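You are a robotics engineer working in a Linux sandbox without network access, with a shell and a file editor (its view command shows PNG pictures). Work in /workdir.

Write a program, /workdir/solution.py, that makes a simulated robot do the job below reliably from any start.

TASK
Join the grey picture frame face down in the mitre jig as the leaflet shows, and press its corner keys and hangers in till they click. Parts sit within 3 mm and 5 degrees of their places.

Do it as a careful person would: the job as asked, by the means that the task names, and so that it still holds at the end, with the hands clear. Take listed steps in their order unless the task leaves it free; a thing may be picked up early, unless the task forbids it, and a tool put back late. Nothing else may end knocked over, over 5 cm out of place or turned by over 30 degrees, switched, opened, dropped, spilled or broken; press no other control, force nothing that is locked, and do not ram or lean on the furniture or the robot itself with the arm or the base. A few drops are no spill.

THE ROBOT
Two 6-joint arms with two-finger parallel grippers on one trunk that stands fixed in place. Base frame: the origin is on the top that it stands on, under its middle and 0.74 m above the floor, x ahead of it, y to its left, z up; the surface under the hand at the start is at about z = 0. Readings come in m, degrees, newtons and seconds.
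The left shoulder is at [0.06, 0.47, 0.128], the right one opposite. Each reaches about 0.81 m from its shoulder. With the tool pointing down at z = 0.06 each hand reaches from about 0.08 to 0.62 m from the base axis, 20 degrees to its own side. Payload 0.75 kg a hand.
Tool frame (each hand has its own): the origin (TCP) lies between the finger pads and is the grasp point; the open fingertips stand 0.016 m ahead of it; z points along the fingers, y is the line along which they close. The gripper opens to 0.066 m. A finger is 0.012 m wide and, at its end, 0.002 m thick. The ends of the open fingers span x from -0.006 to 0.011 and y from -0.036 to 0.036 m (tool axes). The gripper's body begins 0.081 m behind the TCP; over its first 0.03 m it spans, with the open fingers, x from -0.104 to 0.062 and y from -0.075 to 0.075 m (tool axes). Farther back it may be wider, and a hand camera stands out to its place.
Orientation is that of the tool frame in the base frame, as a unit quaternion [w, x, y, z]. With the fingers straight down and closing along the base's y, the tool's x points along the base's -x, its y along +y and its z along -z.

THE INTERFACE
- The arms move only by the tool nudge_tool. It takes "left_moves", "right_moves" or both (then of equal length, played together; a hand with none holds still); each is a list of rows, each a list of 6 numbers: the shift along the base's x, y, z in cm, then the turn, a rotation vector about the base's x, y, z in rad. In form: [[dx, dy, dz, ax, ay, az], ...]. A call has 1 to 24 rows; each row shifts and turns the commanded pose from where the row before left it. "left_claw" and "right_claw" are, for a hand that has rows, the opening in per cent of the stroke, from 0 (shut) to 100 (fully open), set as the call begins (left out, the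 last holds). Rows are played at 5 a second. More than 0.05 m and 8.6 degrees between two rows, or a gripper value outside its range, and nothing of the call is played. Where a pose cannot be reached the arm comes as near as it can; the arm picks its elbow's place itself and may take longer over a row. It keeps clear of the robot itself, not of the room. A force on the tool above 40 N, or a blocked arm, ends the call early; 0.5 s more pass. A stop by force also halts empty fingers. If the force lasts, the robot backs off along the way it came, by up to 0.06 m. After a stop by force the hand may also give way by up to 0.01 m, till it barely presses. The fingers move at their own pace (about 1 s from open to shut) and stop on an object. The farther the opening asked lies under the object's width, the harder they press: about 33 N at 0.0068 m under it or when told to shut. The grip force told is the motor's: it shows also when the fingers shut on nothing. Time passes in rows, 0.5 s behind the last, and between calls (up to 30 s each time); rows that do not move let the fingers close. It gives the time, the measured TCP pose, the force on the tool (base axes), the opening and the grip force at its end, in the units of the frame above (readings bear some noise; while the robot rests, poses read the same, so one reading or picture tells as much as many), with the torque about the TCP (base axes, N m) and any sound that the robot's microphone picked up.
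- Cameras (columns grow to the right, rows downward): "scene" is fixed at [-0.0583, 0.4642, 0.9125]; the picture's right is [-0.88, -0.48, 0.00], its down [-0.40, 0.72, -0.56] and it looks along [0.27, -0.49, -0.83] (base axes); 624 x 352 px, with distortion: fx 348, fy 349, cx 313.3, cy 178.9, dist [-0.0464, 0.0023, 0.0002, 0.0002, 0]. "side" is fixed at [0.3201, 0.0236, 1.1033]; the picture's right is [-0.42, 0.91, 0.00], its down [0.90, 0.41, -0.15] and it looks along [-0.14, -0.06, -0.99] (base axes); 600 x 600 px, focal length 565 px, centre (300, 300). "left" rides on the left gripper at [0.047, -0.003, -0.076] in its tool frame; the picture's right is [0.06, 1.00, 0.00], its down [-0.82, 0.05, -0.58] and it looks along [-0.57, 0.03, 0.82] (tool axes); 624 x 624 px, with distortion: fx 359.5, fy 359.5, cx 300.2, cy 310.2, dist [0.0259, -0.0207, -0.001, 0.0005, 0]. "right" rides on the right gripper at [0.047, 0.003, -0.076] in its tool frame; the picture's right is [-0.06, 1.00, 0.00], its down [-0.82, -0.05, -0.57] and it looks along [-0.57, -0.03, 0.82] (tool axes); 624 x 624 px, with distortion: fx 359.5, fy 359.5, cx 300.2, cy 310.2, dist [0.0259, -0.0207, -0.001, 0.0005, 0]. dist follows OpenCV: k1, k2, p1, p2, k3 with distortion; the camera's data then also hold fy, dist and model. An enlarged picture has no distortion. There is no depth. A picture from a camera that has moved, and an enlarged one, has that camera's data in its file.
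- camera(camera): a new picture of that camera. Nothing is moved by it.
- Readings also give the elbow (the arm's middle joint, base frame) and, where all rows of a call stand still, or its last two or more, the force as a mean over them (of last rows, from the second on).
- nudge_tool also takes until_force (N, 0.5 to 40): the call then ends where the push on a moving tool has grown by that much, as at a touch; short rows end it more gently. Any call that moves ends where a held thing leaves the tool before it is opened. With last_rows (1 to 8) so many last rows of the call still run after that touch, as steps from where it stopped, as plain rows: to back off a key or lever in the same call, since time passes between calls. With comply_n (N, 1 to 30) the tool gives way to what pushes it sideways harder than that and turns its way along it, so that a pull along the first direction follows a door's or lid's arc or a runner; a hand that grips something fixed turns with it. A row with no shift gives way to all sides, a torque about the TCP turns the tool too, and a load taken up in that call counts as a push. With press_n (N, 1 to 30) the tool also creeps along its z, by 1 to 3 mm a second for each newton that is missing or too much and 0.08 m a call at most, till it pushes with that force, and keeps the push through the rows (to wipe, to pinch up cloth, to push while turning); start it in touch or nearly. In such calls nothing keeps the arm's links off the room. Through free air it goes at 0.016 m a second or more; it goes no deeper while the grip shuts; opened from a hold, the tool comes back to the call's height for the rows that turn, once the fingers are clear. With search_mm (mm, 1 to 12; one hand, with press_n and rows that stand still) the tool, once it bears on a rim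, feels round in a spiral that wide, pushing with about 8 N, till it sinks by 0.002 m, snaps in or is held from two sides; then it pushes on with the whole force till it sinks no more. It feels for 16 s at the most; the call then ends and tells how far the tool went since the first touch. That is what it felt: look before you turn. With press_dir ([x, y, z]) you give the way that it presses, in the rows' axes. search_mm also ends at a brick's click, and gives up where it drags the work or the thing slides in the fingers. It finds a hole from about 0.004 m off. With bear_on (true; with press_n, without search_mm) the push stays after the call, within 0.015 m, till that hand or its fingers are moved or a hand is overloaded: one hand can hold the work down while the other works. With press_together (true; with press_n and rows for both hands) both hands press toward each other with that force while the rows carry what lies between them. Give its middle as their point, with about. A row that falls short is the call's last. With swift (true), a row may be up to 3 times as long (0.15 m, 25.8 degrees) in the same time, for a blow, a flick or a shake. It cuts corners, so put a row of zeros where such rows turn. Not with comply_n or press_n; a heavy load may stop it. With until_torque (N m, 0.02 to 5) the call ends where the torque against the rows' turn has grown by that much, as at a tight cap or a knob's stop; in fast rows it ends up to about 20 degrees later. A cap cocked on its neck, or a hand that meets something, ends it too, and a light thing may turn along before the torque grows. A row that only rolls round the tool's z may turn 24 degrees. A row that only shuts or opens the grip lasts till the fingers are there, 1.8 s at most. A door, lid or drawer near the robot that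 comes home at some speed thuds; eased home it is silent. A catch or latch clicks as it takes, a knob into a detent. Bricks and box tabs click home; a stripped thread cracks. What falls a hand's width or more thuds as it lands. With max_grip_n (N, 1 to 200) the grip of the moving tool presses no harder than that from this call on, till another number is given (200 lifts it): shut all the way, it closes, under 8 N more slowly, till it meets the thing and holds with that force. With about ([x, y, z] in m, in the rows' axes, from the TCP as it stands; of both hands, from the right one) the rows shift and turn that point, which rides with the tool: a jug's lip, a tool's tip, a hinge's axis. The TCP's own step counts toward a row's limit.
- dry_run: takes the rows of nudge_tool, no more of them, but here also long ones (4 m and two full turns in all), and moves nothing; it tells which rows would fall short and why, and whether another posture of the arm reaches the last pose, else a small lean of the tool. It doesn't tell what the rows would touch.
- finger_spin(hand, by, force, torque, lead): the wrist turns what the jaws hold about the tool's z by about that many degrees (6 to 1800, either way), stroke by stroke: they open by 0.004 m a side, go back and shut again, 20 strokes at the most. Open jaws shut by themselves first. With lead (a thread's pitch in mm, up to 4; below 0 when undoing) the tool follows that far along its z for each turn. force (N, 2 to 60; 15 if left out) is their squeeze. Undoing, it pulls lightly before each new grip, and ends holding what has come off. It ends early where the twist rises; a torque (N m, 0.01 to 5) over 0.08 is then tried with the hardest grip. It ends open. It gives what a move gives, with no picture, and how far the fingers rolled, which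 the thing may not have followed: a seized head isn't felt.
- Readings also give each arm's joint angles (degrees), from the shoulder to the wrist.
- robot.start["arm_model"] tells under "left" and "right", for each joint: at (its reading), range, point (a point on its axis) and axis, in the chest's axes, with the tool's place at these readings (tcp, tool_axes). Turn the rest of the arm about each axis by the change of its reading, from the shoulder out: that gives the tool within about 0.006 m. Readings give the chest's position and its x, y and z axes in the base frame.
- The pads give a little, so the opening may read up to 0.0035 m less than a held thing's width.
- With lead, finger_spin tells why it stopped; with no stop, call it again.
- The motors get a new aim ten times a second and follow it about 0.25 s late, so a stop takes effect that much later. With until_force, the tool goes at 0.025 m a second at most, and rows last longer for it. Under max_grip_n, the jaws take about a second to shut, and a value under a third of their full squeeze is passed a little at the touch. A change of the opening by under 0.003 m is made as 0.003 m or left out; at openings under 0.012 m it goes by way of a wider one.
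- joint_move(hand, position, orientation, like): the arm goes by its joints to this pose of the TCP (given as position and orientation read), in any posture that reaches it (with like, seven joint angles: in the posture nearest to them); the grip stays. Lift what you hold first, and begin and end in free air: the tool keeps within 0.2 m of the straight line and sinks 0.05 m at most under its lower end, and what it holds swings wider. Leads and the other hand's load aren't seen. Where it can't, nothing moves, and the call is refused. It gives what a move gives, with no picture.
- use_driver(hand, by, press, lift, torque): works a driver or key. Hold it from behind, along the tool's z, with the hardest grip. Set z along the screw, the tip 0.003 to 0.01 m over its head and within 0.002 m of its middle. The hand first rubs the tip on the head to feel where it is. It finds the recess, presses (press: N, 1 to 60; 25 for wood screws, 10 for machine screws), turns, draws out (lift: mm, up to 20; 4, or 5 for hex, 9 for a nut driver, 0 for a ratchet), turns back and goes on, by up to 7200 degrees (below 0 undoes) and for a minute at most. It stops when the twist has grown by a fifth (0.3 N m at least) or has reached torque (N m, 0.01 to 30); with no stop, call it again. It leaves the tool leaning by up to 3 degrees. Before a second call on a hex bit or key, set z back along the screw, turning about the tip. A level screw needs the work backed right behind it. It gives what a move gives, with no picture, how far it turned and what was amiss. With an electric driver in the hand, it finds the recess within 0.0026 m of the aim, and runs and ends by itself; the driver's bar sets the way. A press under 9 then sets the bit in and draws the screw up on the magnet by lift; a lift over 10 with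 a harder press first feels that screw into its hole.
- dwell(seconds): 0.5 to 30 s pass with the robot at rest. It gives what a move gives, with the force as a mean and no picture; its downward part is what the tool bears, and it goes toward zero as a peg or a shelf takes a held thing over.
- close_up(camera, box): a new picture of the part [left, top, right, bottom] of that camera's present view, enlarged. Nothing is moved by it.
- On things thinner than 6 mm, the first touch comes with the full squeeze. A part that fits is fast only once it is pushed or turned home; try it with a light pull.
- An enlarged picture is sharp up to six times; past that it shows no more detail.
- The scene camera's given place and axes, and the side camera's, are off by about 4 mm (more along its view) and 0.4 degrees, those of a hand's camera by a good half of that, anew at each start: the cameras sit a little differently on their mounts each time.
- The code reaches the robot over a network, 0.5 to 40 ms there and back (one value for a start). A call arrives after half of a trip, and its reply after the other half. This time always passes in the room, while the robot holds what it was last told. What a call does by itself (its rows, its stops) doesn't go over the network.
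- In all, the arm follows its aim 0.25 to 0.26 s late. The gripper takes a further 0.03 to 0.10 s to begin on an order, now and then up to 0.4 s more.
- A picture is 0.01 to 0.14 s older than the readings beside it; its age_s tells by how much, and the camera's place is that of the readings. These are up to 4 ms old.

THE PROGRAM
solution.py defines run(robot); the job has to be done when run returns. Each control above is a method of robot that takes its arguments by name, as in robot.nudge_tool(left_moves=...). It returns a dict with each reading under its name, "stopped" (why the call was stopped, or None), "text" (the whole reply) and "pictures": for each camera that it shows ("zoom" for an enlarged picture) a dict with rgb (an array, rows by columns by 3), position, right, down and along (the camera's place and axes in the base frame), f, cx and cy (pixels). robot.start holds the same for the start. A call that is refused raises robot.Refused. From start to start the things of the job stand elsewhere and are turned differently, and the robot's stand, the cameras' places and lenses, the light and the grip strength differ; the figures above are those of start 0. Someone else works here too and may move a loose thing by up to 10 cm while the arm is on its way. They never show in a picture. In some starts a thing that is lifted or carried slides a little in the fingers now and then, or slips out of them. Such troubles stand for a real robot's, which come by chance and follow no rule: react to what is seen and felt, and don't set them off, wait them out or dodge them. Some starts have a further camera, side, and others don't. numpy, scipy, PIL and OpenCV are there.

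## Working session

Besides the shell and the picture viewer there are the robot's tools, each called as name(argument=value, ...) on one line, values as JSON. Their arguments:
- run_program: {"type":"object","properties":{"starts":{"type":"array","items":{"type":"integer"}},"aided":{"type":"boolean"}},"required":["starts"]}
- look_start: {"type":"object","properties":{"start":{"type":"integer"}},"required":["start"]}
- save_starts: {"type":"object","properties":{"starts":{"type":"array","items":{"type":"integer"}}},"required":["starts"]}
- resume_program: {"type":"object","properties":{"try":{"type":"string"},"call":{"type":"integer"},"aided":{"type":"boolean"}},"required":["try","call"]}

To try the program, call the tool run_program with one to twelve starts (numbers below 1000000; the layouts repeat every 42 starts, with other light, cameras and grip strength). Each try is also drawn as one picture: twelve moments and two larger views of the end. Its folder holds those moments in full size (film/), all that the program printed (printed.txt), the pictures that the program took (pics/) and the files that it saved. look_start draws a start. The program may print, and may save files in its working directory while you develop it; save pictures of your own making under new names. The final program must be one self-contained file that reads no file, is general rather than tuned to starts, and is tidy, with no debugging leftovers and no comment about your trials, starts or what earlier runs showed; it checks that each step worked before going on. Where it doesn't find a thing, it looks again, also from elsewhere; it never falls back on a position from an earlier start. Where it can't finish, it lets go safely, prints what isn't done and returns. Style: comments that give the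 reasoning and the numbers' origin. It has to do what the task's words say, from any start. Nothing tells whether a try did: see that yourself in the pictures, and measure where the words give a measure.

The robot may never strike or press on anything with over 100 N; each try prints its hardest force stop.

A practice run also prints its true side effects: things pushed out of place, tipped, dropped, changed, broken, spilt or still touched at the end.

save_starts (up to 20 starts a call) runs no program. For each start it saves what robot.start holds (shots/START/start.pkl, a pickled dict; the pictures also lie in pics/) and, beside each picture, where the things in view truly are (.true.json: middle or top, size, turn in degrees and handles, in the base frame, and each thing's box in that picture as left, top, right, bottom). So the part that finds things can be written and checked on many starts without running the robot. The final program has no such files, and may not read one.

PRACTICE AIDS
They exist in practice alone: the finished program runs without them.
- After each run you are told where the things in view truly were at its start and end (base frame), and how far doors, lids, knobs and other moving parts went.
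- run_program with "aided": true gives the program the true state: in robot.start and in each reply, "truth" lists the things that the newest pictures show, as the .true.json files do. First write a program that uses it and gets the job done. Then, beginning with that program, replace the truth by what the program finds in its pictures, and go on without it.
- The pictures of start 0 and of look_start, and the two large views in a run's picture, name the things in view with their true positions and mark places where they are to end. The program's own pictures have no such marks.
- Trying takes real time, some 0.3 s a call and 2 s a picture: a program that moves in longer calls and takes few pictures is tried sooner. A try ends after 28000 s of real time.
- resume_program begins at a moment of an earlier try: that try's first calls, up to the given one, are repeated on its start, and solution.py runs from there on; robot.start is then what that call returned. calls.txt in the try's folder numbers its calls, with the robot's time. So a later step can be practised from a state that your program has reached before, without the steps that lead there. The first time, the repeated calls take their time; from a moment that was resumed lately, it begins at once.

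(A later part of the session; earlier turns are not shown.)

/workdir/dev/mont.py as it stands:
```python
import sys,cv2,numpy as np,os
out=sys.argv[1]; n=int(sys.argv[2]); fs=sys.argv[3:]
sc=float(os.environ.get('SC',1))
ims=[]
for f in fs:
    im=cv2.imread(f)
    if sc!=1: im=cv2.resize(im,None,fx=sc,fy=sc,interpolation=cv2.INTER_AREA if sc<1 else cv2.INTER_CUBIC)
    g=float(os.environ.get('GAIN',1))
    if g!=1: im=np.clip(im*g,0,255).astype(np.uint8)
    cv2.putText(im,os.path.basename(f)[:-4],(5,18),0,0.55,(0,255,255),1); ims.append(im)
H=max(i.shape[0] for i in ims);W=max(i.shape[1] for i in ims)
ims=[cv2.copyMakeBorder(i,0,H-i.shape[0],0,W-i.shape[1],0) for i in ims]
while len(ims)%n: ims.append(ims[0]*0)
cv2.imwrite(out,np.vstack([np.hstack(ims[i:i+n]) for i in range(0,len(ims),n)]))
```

```bash
cd /workdir; head -85 runs/006_start1/printed.txt; python3 - <<'E'
import json
for l in open('/workdir/runs/006_start1/log.jsonl'):
    d=json.loads(l)
    if d['n'] in(107,109): print(d['r']['text'])
E
ls runs/006_start1/pics/*.png | tr '\n' ' ' | sed 's#runs/006_start1/pics/##g'; cd runs/006_start1/pics; GAIN=1.4 python3 /workdir/dev/mont.py /workdir/dev/m.png 4 0[1-3]?_left.png
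```

```text
1 left cmd [250. 440. 270.] err [2.3 0.2 4.7] [-0.34 -0.23  0.  ] F [7.0, -2.2, 5.3] op 0.066 t 2.8
2 right cmd [ 210. -400.  270.] err [0.6 1.8 5.7] [ 0.34  0.   -0.34] F [6.6, 4.8, 5.2] op 0.066 t 5.7
pic time 0.4046150743961334
11 left cmd [270.  70. 220.] err [1.8 1.4 2.8] [-0.16 -0.67  0.65] F [-13.6, 17.0, -8.6] op 0.066 t 9.5
13 left cmd [250.  70. 160.] err [ 0.2  0.4 -8.8] [ 1.49  0.34 -0.11] F [9.0, -16.0, 2.7] op 0.066 t 11.5
15 left cmd [200. 120. 120.] err [-1.8  0.9 -4.7] [ 1.26  0.   -0.11] F [4.9, -12.7, 1.1] op 0.066 t 13.0
17 left cmd [300. 150.  80.] err [-5.4  3.6  4.1] [ 0.23 -0.34 -0.23] F [-7.3, 8.7, 0.1] op 0.066 t 14.8
19 left cmd [220. 150.  70.] err [-0.6  0.8 -2.1] [ 1.15  0.11 -0.11] F [6.4, -11.8, -0.9] op 0.066 t 16.4
21 left cmd [290. 150. 100.] err [-4.4  2.2  3.5] [-0.16  1.13  0.16] F [-6.7, 9.8, -1.7] op 0.066 t 19.9
23 left cmd [290.  50. 100.] err [-2.1  3.3  1.3] [-0.08  1.05 -0.  ] F [-4.4, 10.9, -1.6] op 0.066 t 21.7
26 left cmd [290.  50. 100.] err [-1.9  2.8  2.6] [ 1.54 -0.41 -0.49] F [-5.8, 11.0, -0.8] op 0.066 t 28.2
28 left cmd [290. 150. 100.] err [-3.3  0.4 -5.9] [1.15 0.46 0.23] F [4.6, -7.1, -2.7] op 0.066 t 31.8
30 left cmd [290. 150. 100.] err [-3.3  0.6 -5.7] [1.15 0.46 0.23] F [4.5, -8.1, -2.6] op 0.04 t 34.1
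32 left cmd [290. 150. 100.] err [-3.3  0.8 -5.3] [1.15 0.46 0.23] F [2.3, -3.7, -3.7] op 0.02 t 36.3
34 left cmd [290. 150. 100.] err [-3.3  1.  -5.2] [1.15 0.34 0.23] F [6.4, -9.3, -1.9] op 0.006 t 38.5
36 left cmd [290. 150. 100.] err [-3.3  0.9 -4.9] [1.03 0.34 0.23] F [4.1, -5.2, -2.0] op 0.0 t 40.6
38 left cmd [290. 150. 100.] err [-3.1  0.5 -4.3] [1.03 0.34 0.23] F [3.3, -4.7, -2.2] op 0.066 t 43.4
40 left cmd [291. 150. 100.] err [-4.   0.4 -4.2] [1.03 0.34 0.23] F [2.8, -5.2, -2.7] op 0.066 t 44.3
41 left cmd [292. 150. 100.] err [-4.3  1.1 -4.4] [0.92 0.23 0.23] F [3.7, -7.3, -0.5] op 0.066 t 45.3
42 left cmd [293. 150. 100.] err [-4.5  1.7 -4.1] [0.92 0.23 0.23] F [1.1, -3.0, -2.0] op 0.066 t 46.2
43 left cmd [294. 150. 100.] err [-4.   2.8 -4.1] [0.92 0.23 0.23] F [-1.9, 1.3, -3.2] op 0.066 t 47.1
44 left cmd [295. 150. 100.] err [-4.4  2.2 -3.3] [0.8  0.11 0.23] F [-3.2, 3.3, -5.6] op 0.066 t 48.0
45 left cmd [296. 150. 100.] err [-4.5  2.7 -3.1] [0.69 0.11 0.23] F [-3.6, 4.8, -4.3] op 0.066 t 49.0
46 left cmd [295. 150. 100.] err [-3.4  2.6 -2.8] [0.69 0.11 0.23] F [-3.0, 2.1, -3.1] op 0.066 t 49.9
47 left cmd [294. 150. 100.] err [-2.3  2.5 -2.7] [0.69 0.11 0.23] F [0.5, 0.0, -2.2] op 0.066 t 50.8
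48 left cmd [293. 150. 100.] err [-1.4  2.4 -2.6] [0.69 0.11 0.23] F [2.4, -1.6, -2.6] op 0.066 t 51.8
49 left cmd [292. 150. 100.] err [-0.5  2.2 -2.3] [0.57 0.   0.23] F [3.6, -2.4, -2.9] op 0.066 t 52.7
50 left cmd [291. 150. 100.] err [-0.5  1.4 -2.2] [0.57 0.   0.23] F [4.2, -5.2, -0.7] op 0.066 t 53.6
51 left cmd [290. 150. 100.] err [ 0.1  1.3 -2.2] [0.57 0.   0.23] F [6.1, -7.1, 1.3] op 0.066 t 54.5
52 left cmd [289. 150. 100.] err [ 0.   1.9 -3.3] [0.8  0.23 0.23] F [5.6, -7.6, 0.4] op 0.066 t 55.5
53 left cmd [288. 150. 100.] err [ 0.1  1.2 -3.5] [0.8  0.23 0.23] F [7.6, -7.6, 0.0] op 0.066 t 56.4
54 left cmd [287. 150. 100.] err [-0.2  1.6 -4.3] [1.03 0.34 0.23] F [7.5, -9.8, 0.1] op 0.066 t 57.3
55 left cmd [286. 150. 100.] err [ 0.4  1.5 -4.4] [1.03 0.34 0.23] F [9.0, -10.8, -0.6] op 0.066 t 58.2
56 left cmd [287. 150. 100.] err [-0.7  1.6 -4.3] [1.03 0.34 0.23] F [5.4, -7.2, -1.6] op 0.066 t 59.2
57 left cmd [288. 150. 100.] err [-1.7  1.6 -4.2] [1.03 0.34 0.23] F [3.5, -4.0, -1.1] op 0.066 t 60.1
58 left cmd [289. 150. 100.] err [-2.9  1.7 -4.1] [0.92 0.23 0.23] F [2.5, -2.8, -3.9] op 0.066 t 61.0
59 left cmd [290. 150. 100.] err [-3.8  1.6 -3.9] [0.92 0.23 0.23] F [-1.3, 0.0, -4.5] op 0.066 t 61.9
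60 left cmd [290. 151. 100.] err [-3.7  0.6 -3.7] [0.92 0.23 0.23] F [1.7, -4.0, -2.9] op 0.066 t 62.9
61 left cmd [290. 152. 100.] err [-3.2  0.1 -3.5] [0.92 0.23 0.23] F [3.7, -5.1, -2.1] op 0.066 t 63.8
62 left cmd [290. 153. 100.] err [-2.9 -0.6 -3.5] [0.92 0.23 0.23] F [6.0, -9.6, -0.3] op 0.066 t 64.7
63 left cmd [290. 154. 100.] err [-3.4 -0.4 -4.7] [1.03 0.34 0.23] F [7.6, -11.1, 0.2] op 0.066 t 65.6
64 left cmd [290. 155. 100.] err [-3.2  0.8 -5.3] [1.26 0.46 0.23] F [9.0, -11.2, 0.4] op 0.066 t 66.6
65 left cmd [290. 156. 100.] err [-3.1  0.3 -4.8] [1.15 0.46 0.23] F [7.6, -12.8, 0.1] op 0.066 t 67.5
66 left cmd [290. 155. 100.] err [-3.2  1.4 -4.8] [1.15 0.46 0.23] F [4.3, -8.2, -0.4] op 0.066 t 68.4
67 left cmd [290. 154. 100.] err [-3.1  2.4 -4.6] [1.15 0.34 0.23] F [1.0, -2.5, -2.4] op 0.066 t 69.3
68 left cmd [290. 153. 100.] err [-3.   3.2 -4.4] [1.03 0.34 0.23] F [1.5, -1.3, -2.2] op 0.066 t 70.3
69 left cmd [290. 152. 100.] err [-2.8  3.5 -3.6] [0.92 0.23 0.23] F [-1.0, 3.5, -4.6] op 0.066 t 71.2
70 left cmd [290. 151. 100.] err [-2.3  3.5 -2.7] [0.8  0.11 0.23] F [-2.6, 4.5, -4.2] op 0.066 t 72.1
71 left cmd [290. 150. 100.] err [-2.3  4.3 -2.5] [0.69 0.11 0.23] F [-2.2, 3.7, -4.1] op 0.066 t 73.0
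72 left cmd [290. 149. 100.] err [-2.   3.4 -0.9] [ 0.46 -0.11  0.23] F [-3.1, 6.3, -4.4] op 0.066 t 74.0
73 left cmd [290. 148. 100.] err [-1.9  3.6 -0.4] [ 0.46 -0.11  0.23] F [-4.3, 7.3, -4.0] op 0.066 t 74.9
74 left cmd [290. 147. 100.] err [-2.3  3.8  0.2] [ 0.34 -0.23  0.23] F [-4.8, 8.6, -3.3] op 0.066 t 75.8
75 left cmd [290. 146. 100.] err [-1.7  3.2  1.6] [ 0.11 -0.46  0.23] F [-5.1, 9.3, -2.5] op 0.066 t 76.8
76 left cmd [290. 147. 100.] err [-1.7  2.   1.7] [ 0.   -0.46  0.23] F [-2.4, 4.0, -0.9] op 0.066 t 77.7
77 left cmd [290. 148. 100.] err [-1.7  1.   1.8] [ 0.   -0.46  0.23] F [-2.0, 3.3, -1.5] op 0.066 t 78.6
78 left cmd [290. 149. 100.] err [-1.8  0.   1.7] [ 0.   -0.46  0.23] F [0.3, -2.0, 0.6] op 0.066 t 79.5
79 left cmd [290. 150. 100.] err [-2.2 -0.3  1.1] [ 0.23 -0.34  0.23] F [2.9, -6.3, 2.8] op 0.066 t 80.5
80 left cmd [290. 150. 101.] err [-2.  -0.5  0. ] [ 0.23 -0.34  0.23] F [1.7, -3.4, -0.1] op 0.066 t 81.4
81 left cmd [290. 150. 102.] err [-2.  -0.4 -1.1] [ 0.23 -0.34  0.23] F [1.9, -3.0, -0.9] op 0.066 t 82.3
82 left cmd [290. 150. 103.] err [-2.6  0.5 -1.9] [ 0.34 -0.23  0.23] F [0.0, -1.9, -3.5] op 0.066 t 83.2
83 left cmd [290. 150. 104.] err [-2.7  1.3 -2.9] [0.46 0.   0.23] F [-1.0, 1.8, -5.3] op 0.066 t 84.2
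84 left cmd [290. 150. 105.] err [-3.1  1.8 -3.6] [0.69 0.11 0.23] F [-2.8, 2.5, -5.3] op 0.066 t 85.1
85 left cmd [290. 150. 106.] err [-2.9  1.8 -4.4] [0.69 0.11 0.23] F [-1.2, 0.5, -4.0] op 0.066 t 86.0
86 left cmd [290. 150. 105.] err [-3.   1.5 -3.1] [0.69 0.   0.23] F [-1.1, -0.1, -4.0] op 0.066 t 86.9
87 left cmd [290. 150. 104.] err [-3.   1.5 -1.9] [0.57 0.   0.23] F [0.3, -2.1, -1.3] op 0.066 t 87.9
88 left cmd [290. 150. 103.] err [-2.9  1.5 -0.9] [0.57 0.   0.23] F [0.7, -2.3, 1.1] op 0.066 t 88.8
89 left cmd [290. 150. 102.] err [-2.7  1.3  0.1] [0.57 0.   0.23] F [1.0, -3.2, 2.4] op 0.066 t 89.7
90 left cmd [290. 150. 101.] err [-2.3  0.8  1.1] [ 0.34 -0.11  0.23] F [3.5, -5.5, 2.2] op 0.066 t 90.6
91 left cmd [290. 150. 100.] err [-1.9  0.4  2. ] [ 0.34 -0.23  0.23] F [3.3, -5.3, 3.6] op 0.066 t 91.6
92 left cmd [290. 150.  99.] err [-2.   0.6  2.8] [ 0.34 -0.23  0.23] F [2.1, -2.6, 2.3] op 0.066 t 92.5
93 left cmd [290. 150.  98.] err [-1.7  0.5  3.4] [ 0.23 -0.34  0.23] F [3.6, -6.3, 3.6] op 0.066 t 93.4
94 left cmd [290. 150.  97.] err [-1.9  0.8  3.2] [ 0.11 -0.34  0.23] F [4.0, -6.0, 4.1] op 0.066 t 94.3
95 left cmd [290. 150.  96.] err [-1.8  0.6  3.6] [ 0.11 -0.46  0.23] F [3.6, -4.6, 4.4] op 0.066 t 95.3
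96 left cmd [290. 150.  97.] err [-1.9  0.8  2.3] [ 0.11 -0.34  0.23] F [3.2, -5.0, 3.8] op 0.066 t 96.2
97 left cmd [290. 150.  98.] err [-2.   0.9  1.2] [ 0.11 -0.34  0.23] F [-1.0, 0.1, -1.1] op 0.066 t 97.1
98 left cmd [290. 150.  99.] err [-2.   0.9  0.2] [ 0.11 -0.34  0.23] F [0.7, -1.9, -1.5] op 0.066 t 98.0
99 left cmd [290. 150. 100.] err [-2.2  1.7 -0.7] [ 0.34 -0.23  0.23] F [-2.6, 2.6, -3.4] op 0.066 t 99.0
101 left cmd [300. 380. 200.] err [-2.5 -1.6  2.3] [-0.37 -0.09  0.72] F [-8.8, 0.6, -5.0] op 0.066 t 101.7
103 left cmd [220. 330.  70.] err [-0.4  2.   4.4] [0.   0.46 0.  ] F [8.6, -4.9, 0.8] op 0.066 t 103.9
105 left cmd [320. 330.  70.] err [-3.9  3.6  5.2] [-0.34 -0.46  0.  ] F [-9.2, 3.9, -2.4] op 0.066 t 105.7
107 left cmd [400. 330.  70.] err [-4.7  2.1  4.5] [ 1.24  0.08 -0.41] F [-11.7, 4.5, -1.7] op 0.066 t 110.0
109 left cmd [220. 330.  60.] err [141.2   3.6   6. ] [  -1.18    3.14 -120.24] F [11.8, -4.4, -0.6] op 0.066 t 111.6
111 left cmd [220. 300.  60.] err [140.7  32.3   6. ] [  3.58  -1.09 150.42] F [9.2, -5.7, -1.9] op 0.066 t 112.4
113 left cmd [220. 300.  60.] err [141.5  34.2   6.1] [ 2.3   1.79 61.14] F [10.4, -5.5, -2.0] op 0.066 t 113.1
115 left cmd [250. 440. 270.] err [142.3  31.9  11.5] [ 0.96  0.   61.44] F [-11.4, -1.8, -8.9] op 0.066 t 116.7
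time_s: 110.0
left_position: [0.3953, 0.3321, 0.0745]
left_orientation: [-0.009, 0.864, -0.503, -0.006]
left_contact_force: [-11.7, 4.5, -1.7]
left_mean force: [-10.37, 3.52, -1.83]
left_ft_torque: [-0.12, -0.4, -0.1]
left_opening: 0.066
left_finger_force: 0.1
left_joint angles: [22.9, 8.0, 0.0, 110.4, -1.2, 62.2, 143.1]
left_elbow: [0.1531, 0.431, 0.4168]
right_position: [0.208, -0.3994, 0.2758]
right_orientation: [0.001, 0.004, 1.0, 0.004]
right_contact_force: [-0.2, 0.5, -0.1]
right_mean force: [0.4, 0.46, 0.01]
right_ft_torque: [-0.02, 0.01, -0.05]
right_opening: 0.066
right_finger_force: 0.1
right_joint angles: [24.9, -36.1, 0.0, 112.6, 0.5, 103.3, 25.3]
right_elbow: [-0.057, -0.5239, 0.4049]
left joints allow a turn about the tool's z of: [310.0, -30.0]
chest position: [0.0, 0.0001, 0.128]
chest axes: [[1.0, 0.0, 0.0], [0.0, 1.0, 0.0], [0.0, 0.0, 1.0]]
time_s: 111.6
left_position: [0.3612, 0.3336, 0.066]
left_orientation: [-0.01, 0.965, -0.261, -0.022]
left_contact_force: [11.8, -4.4, -0.6]
left_ft_torque: [0.27, 0.34, -0.05]
left_opening: 0.066
left_finger_force: 0.1
left_joint angles: [24.8, 4.8, 0.0, 116.7, -0.8, 61.3, 175.0]
left_elbow: [0.137, 0.435, 0.422]
left hand out of reach, approached as far as the arm can: row 5 (row 5: joint 6 at its end (1 is at the shoulder); short by 0.007 m and 6.0 degrees)
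right_position: [0.208, -0.3994, 0.2758]
right_orientation: [0.001, 0.004, 1.0, 0.004]
right_contact_force: [1.1, 0.4, -0.3]
right_ft_torque: [0.03, 0.04, -0.03]
right_opening: 0.066
right_finger_force: 0.0
right_joint angles: [24.9, -36.1, 0.0, 112.6, 0.5, 103.3, 25.3]
right_elbow: [-0.057, -0.5239, 0.4049]
left joints allow a turn about the tool's z of: [350.0, 0.0]
chest position: [0.0, 0.0001, 0.128]
chest axes: [[1.0, 0.0, 0.0], [0.0, 1.0, 0.0], [0.0, 0.0, 1.0]]
000_left.png 000_right.png 000_scene.png 000_side.png 004_zoom.png 005_zoom.png 006_zoom.png 007_zoom.png 008_zoom.png 009_zoom.png 010_zoom.png 011_zoom.png 013_left.png 016_left.png 018_left.png 020_left.png 022_left.png 025_left.png 027_left.png 031_left.png 033_left.png 036_left.png 038_left.png 040_left.png 043_left.png 045_left.png 116_left.png 119_left.png 121_left.png 123_left.png 126_left.png 128_left.png 130_left.png 132_left.png 135_left.png 137_right.png 138_zoom.png 140_right.png 141_zoom.png 144_right.png 145_zoom.png 147_right.png 148_zoom.png 150_right.png 151_zoom.png 154_right.png 155_zoom.png 158_right.png 159_zoom.png 162_right.png 163_zoom.png 165_right.png 166_zoom.png 168_right.png 169_zoom.png 172_right.png 173_zoom.png 175_right.png 176_zoom.png 
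```

View /workdir/dev/m.png

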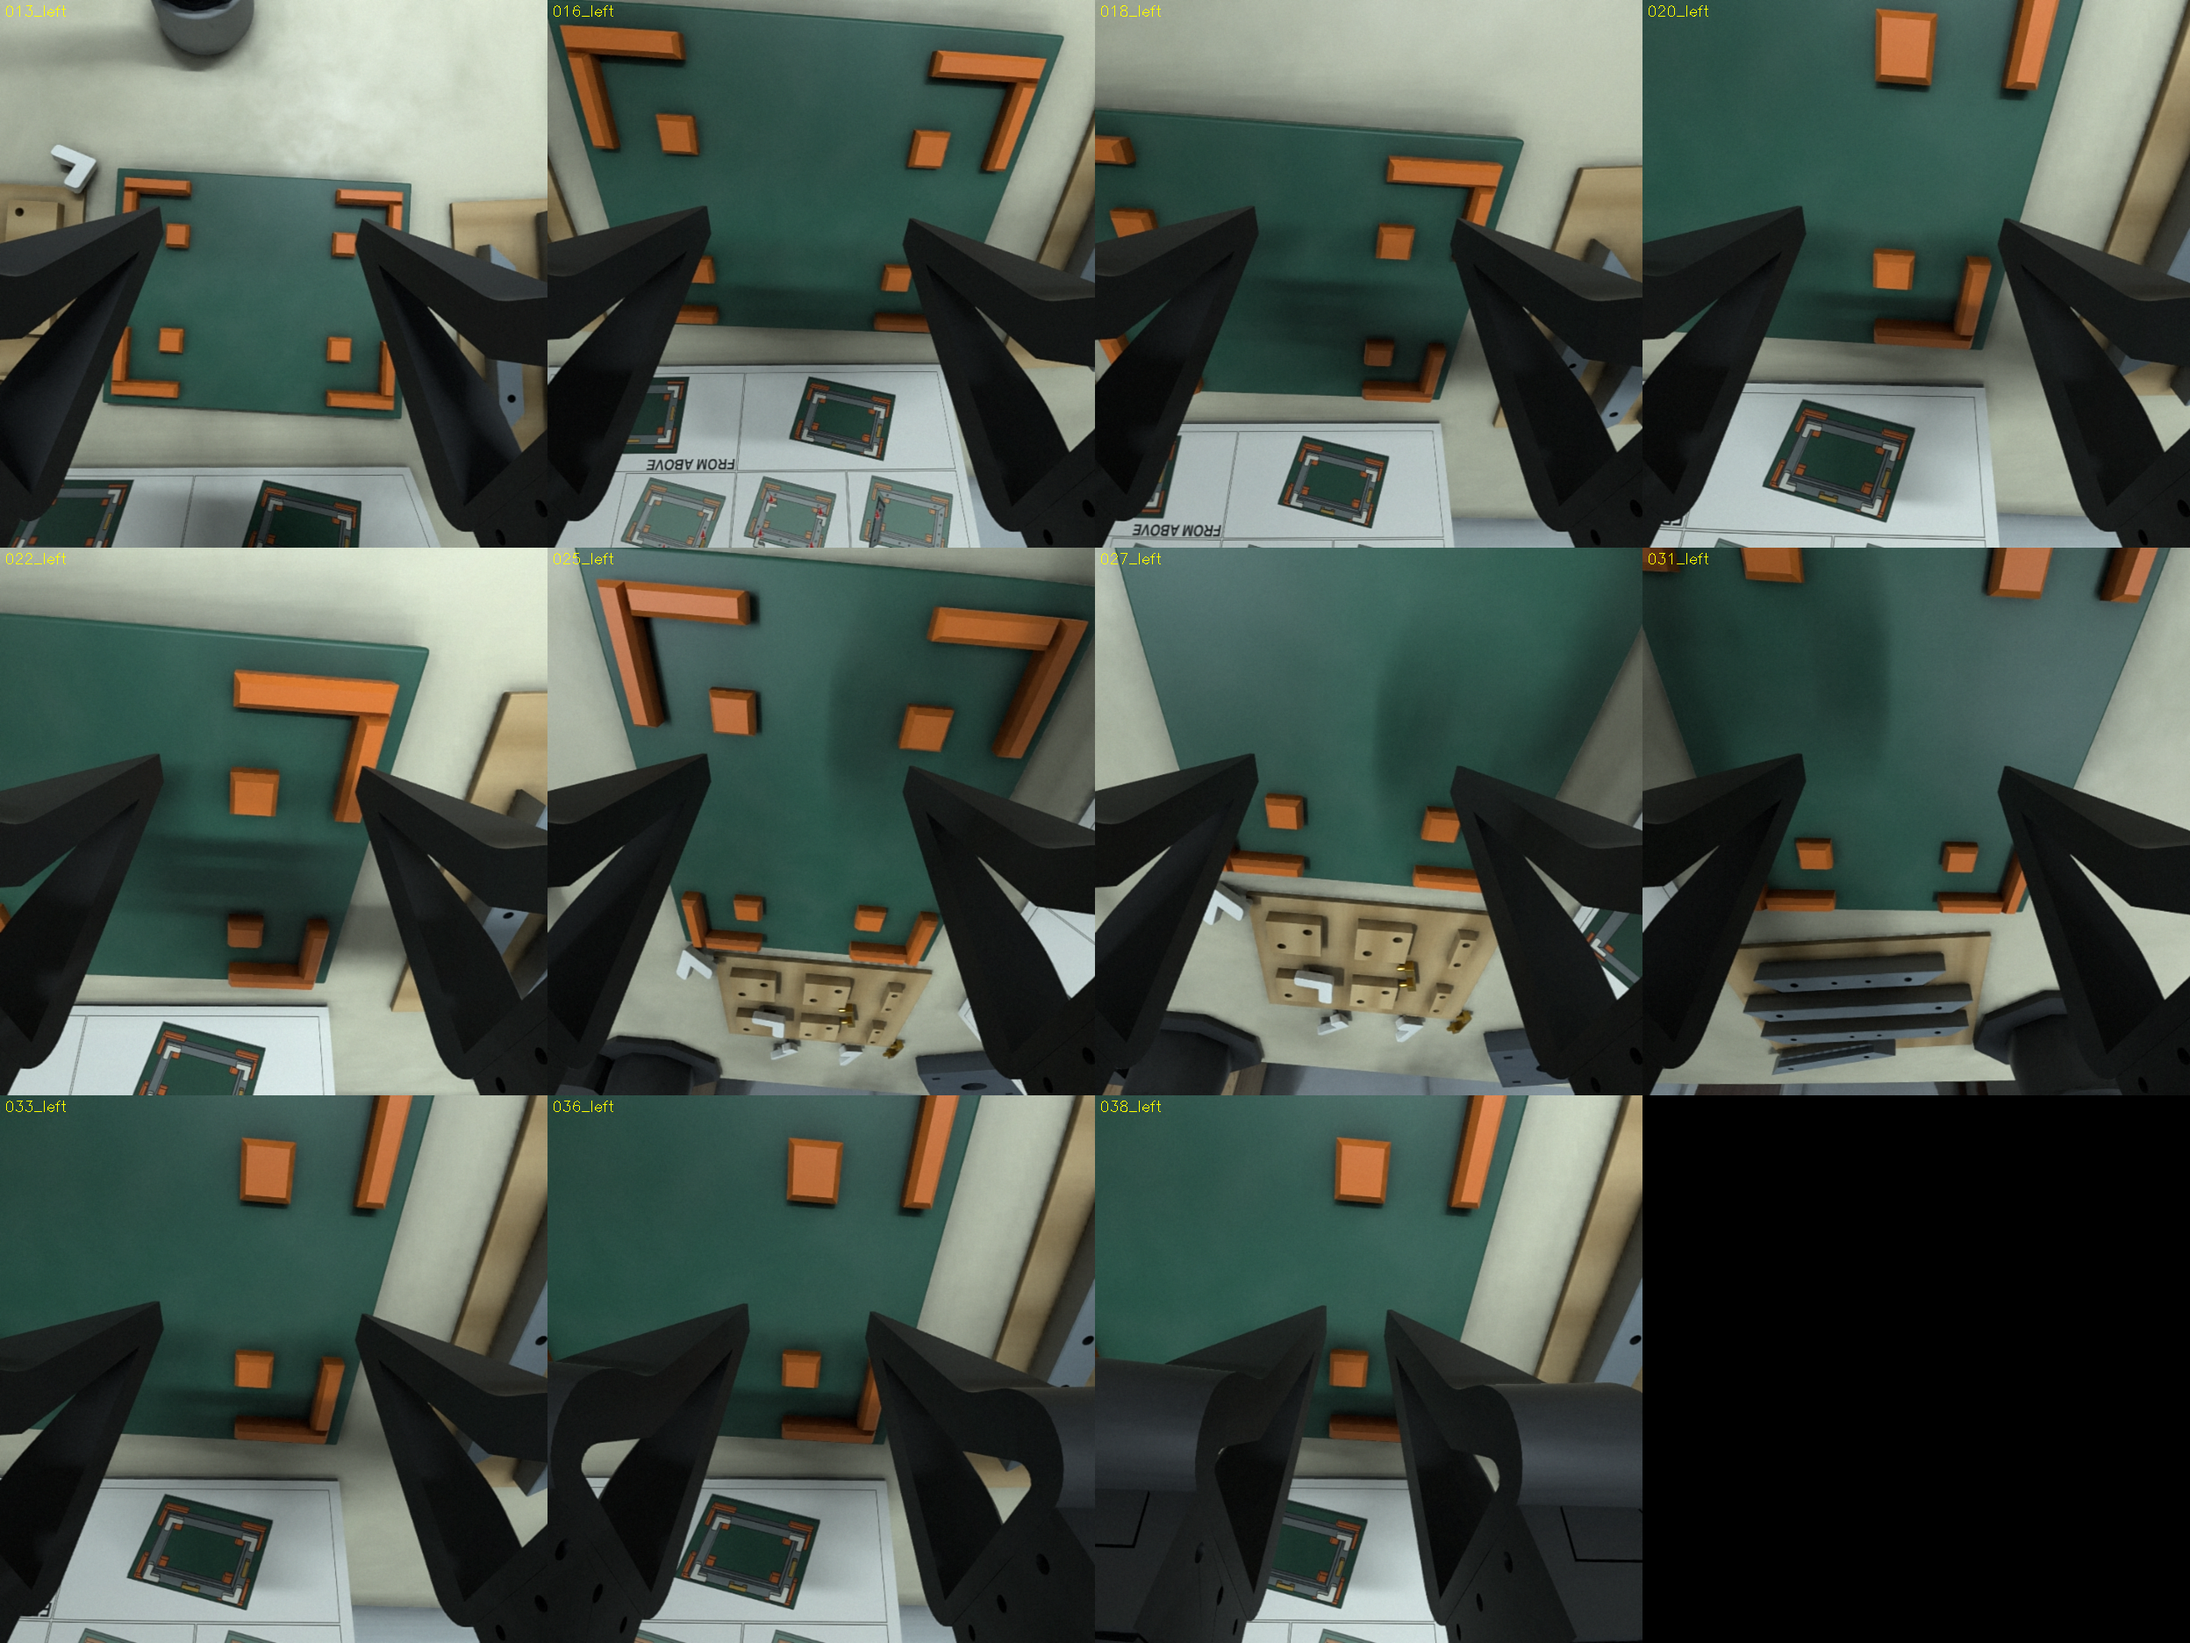

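```bash
cd /workdir/runs/006_start1/pics; GAIN=1.3 SC=0.8 python3 /workdir/dev/mont.py /workdir/dev/m.png 4 1[3-7]?_right.png; GAIN=1.3 SC=0.8 python3 /workdir/dev/mont.py /workdir/dev/m2.png 4 1[1-3]?_left.png 04[03]_left.png; GAIN=1.3 SC=0.8 python3 /workdir/dev/mont.py /workdir/dev/m3.png 4 1[3-7]?_zoom.png
```

```text
(no output)
```

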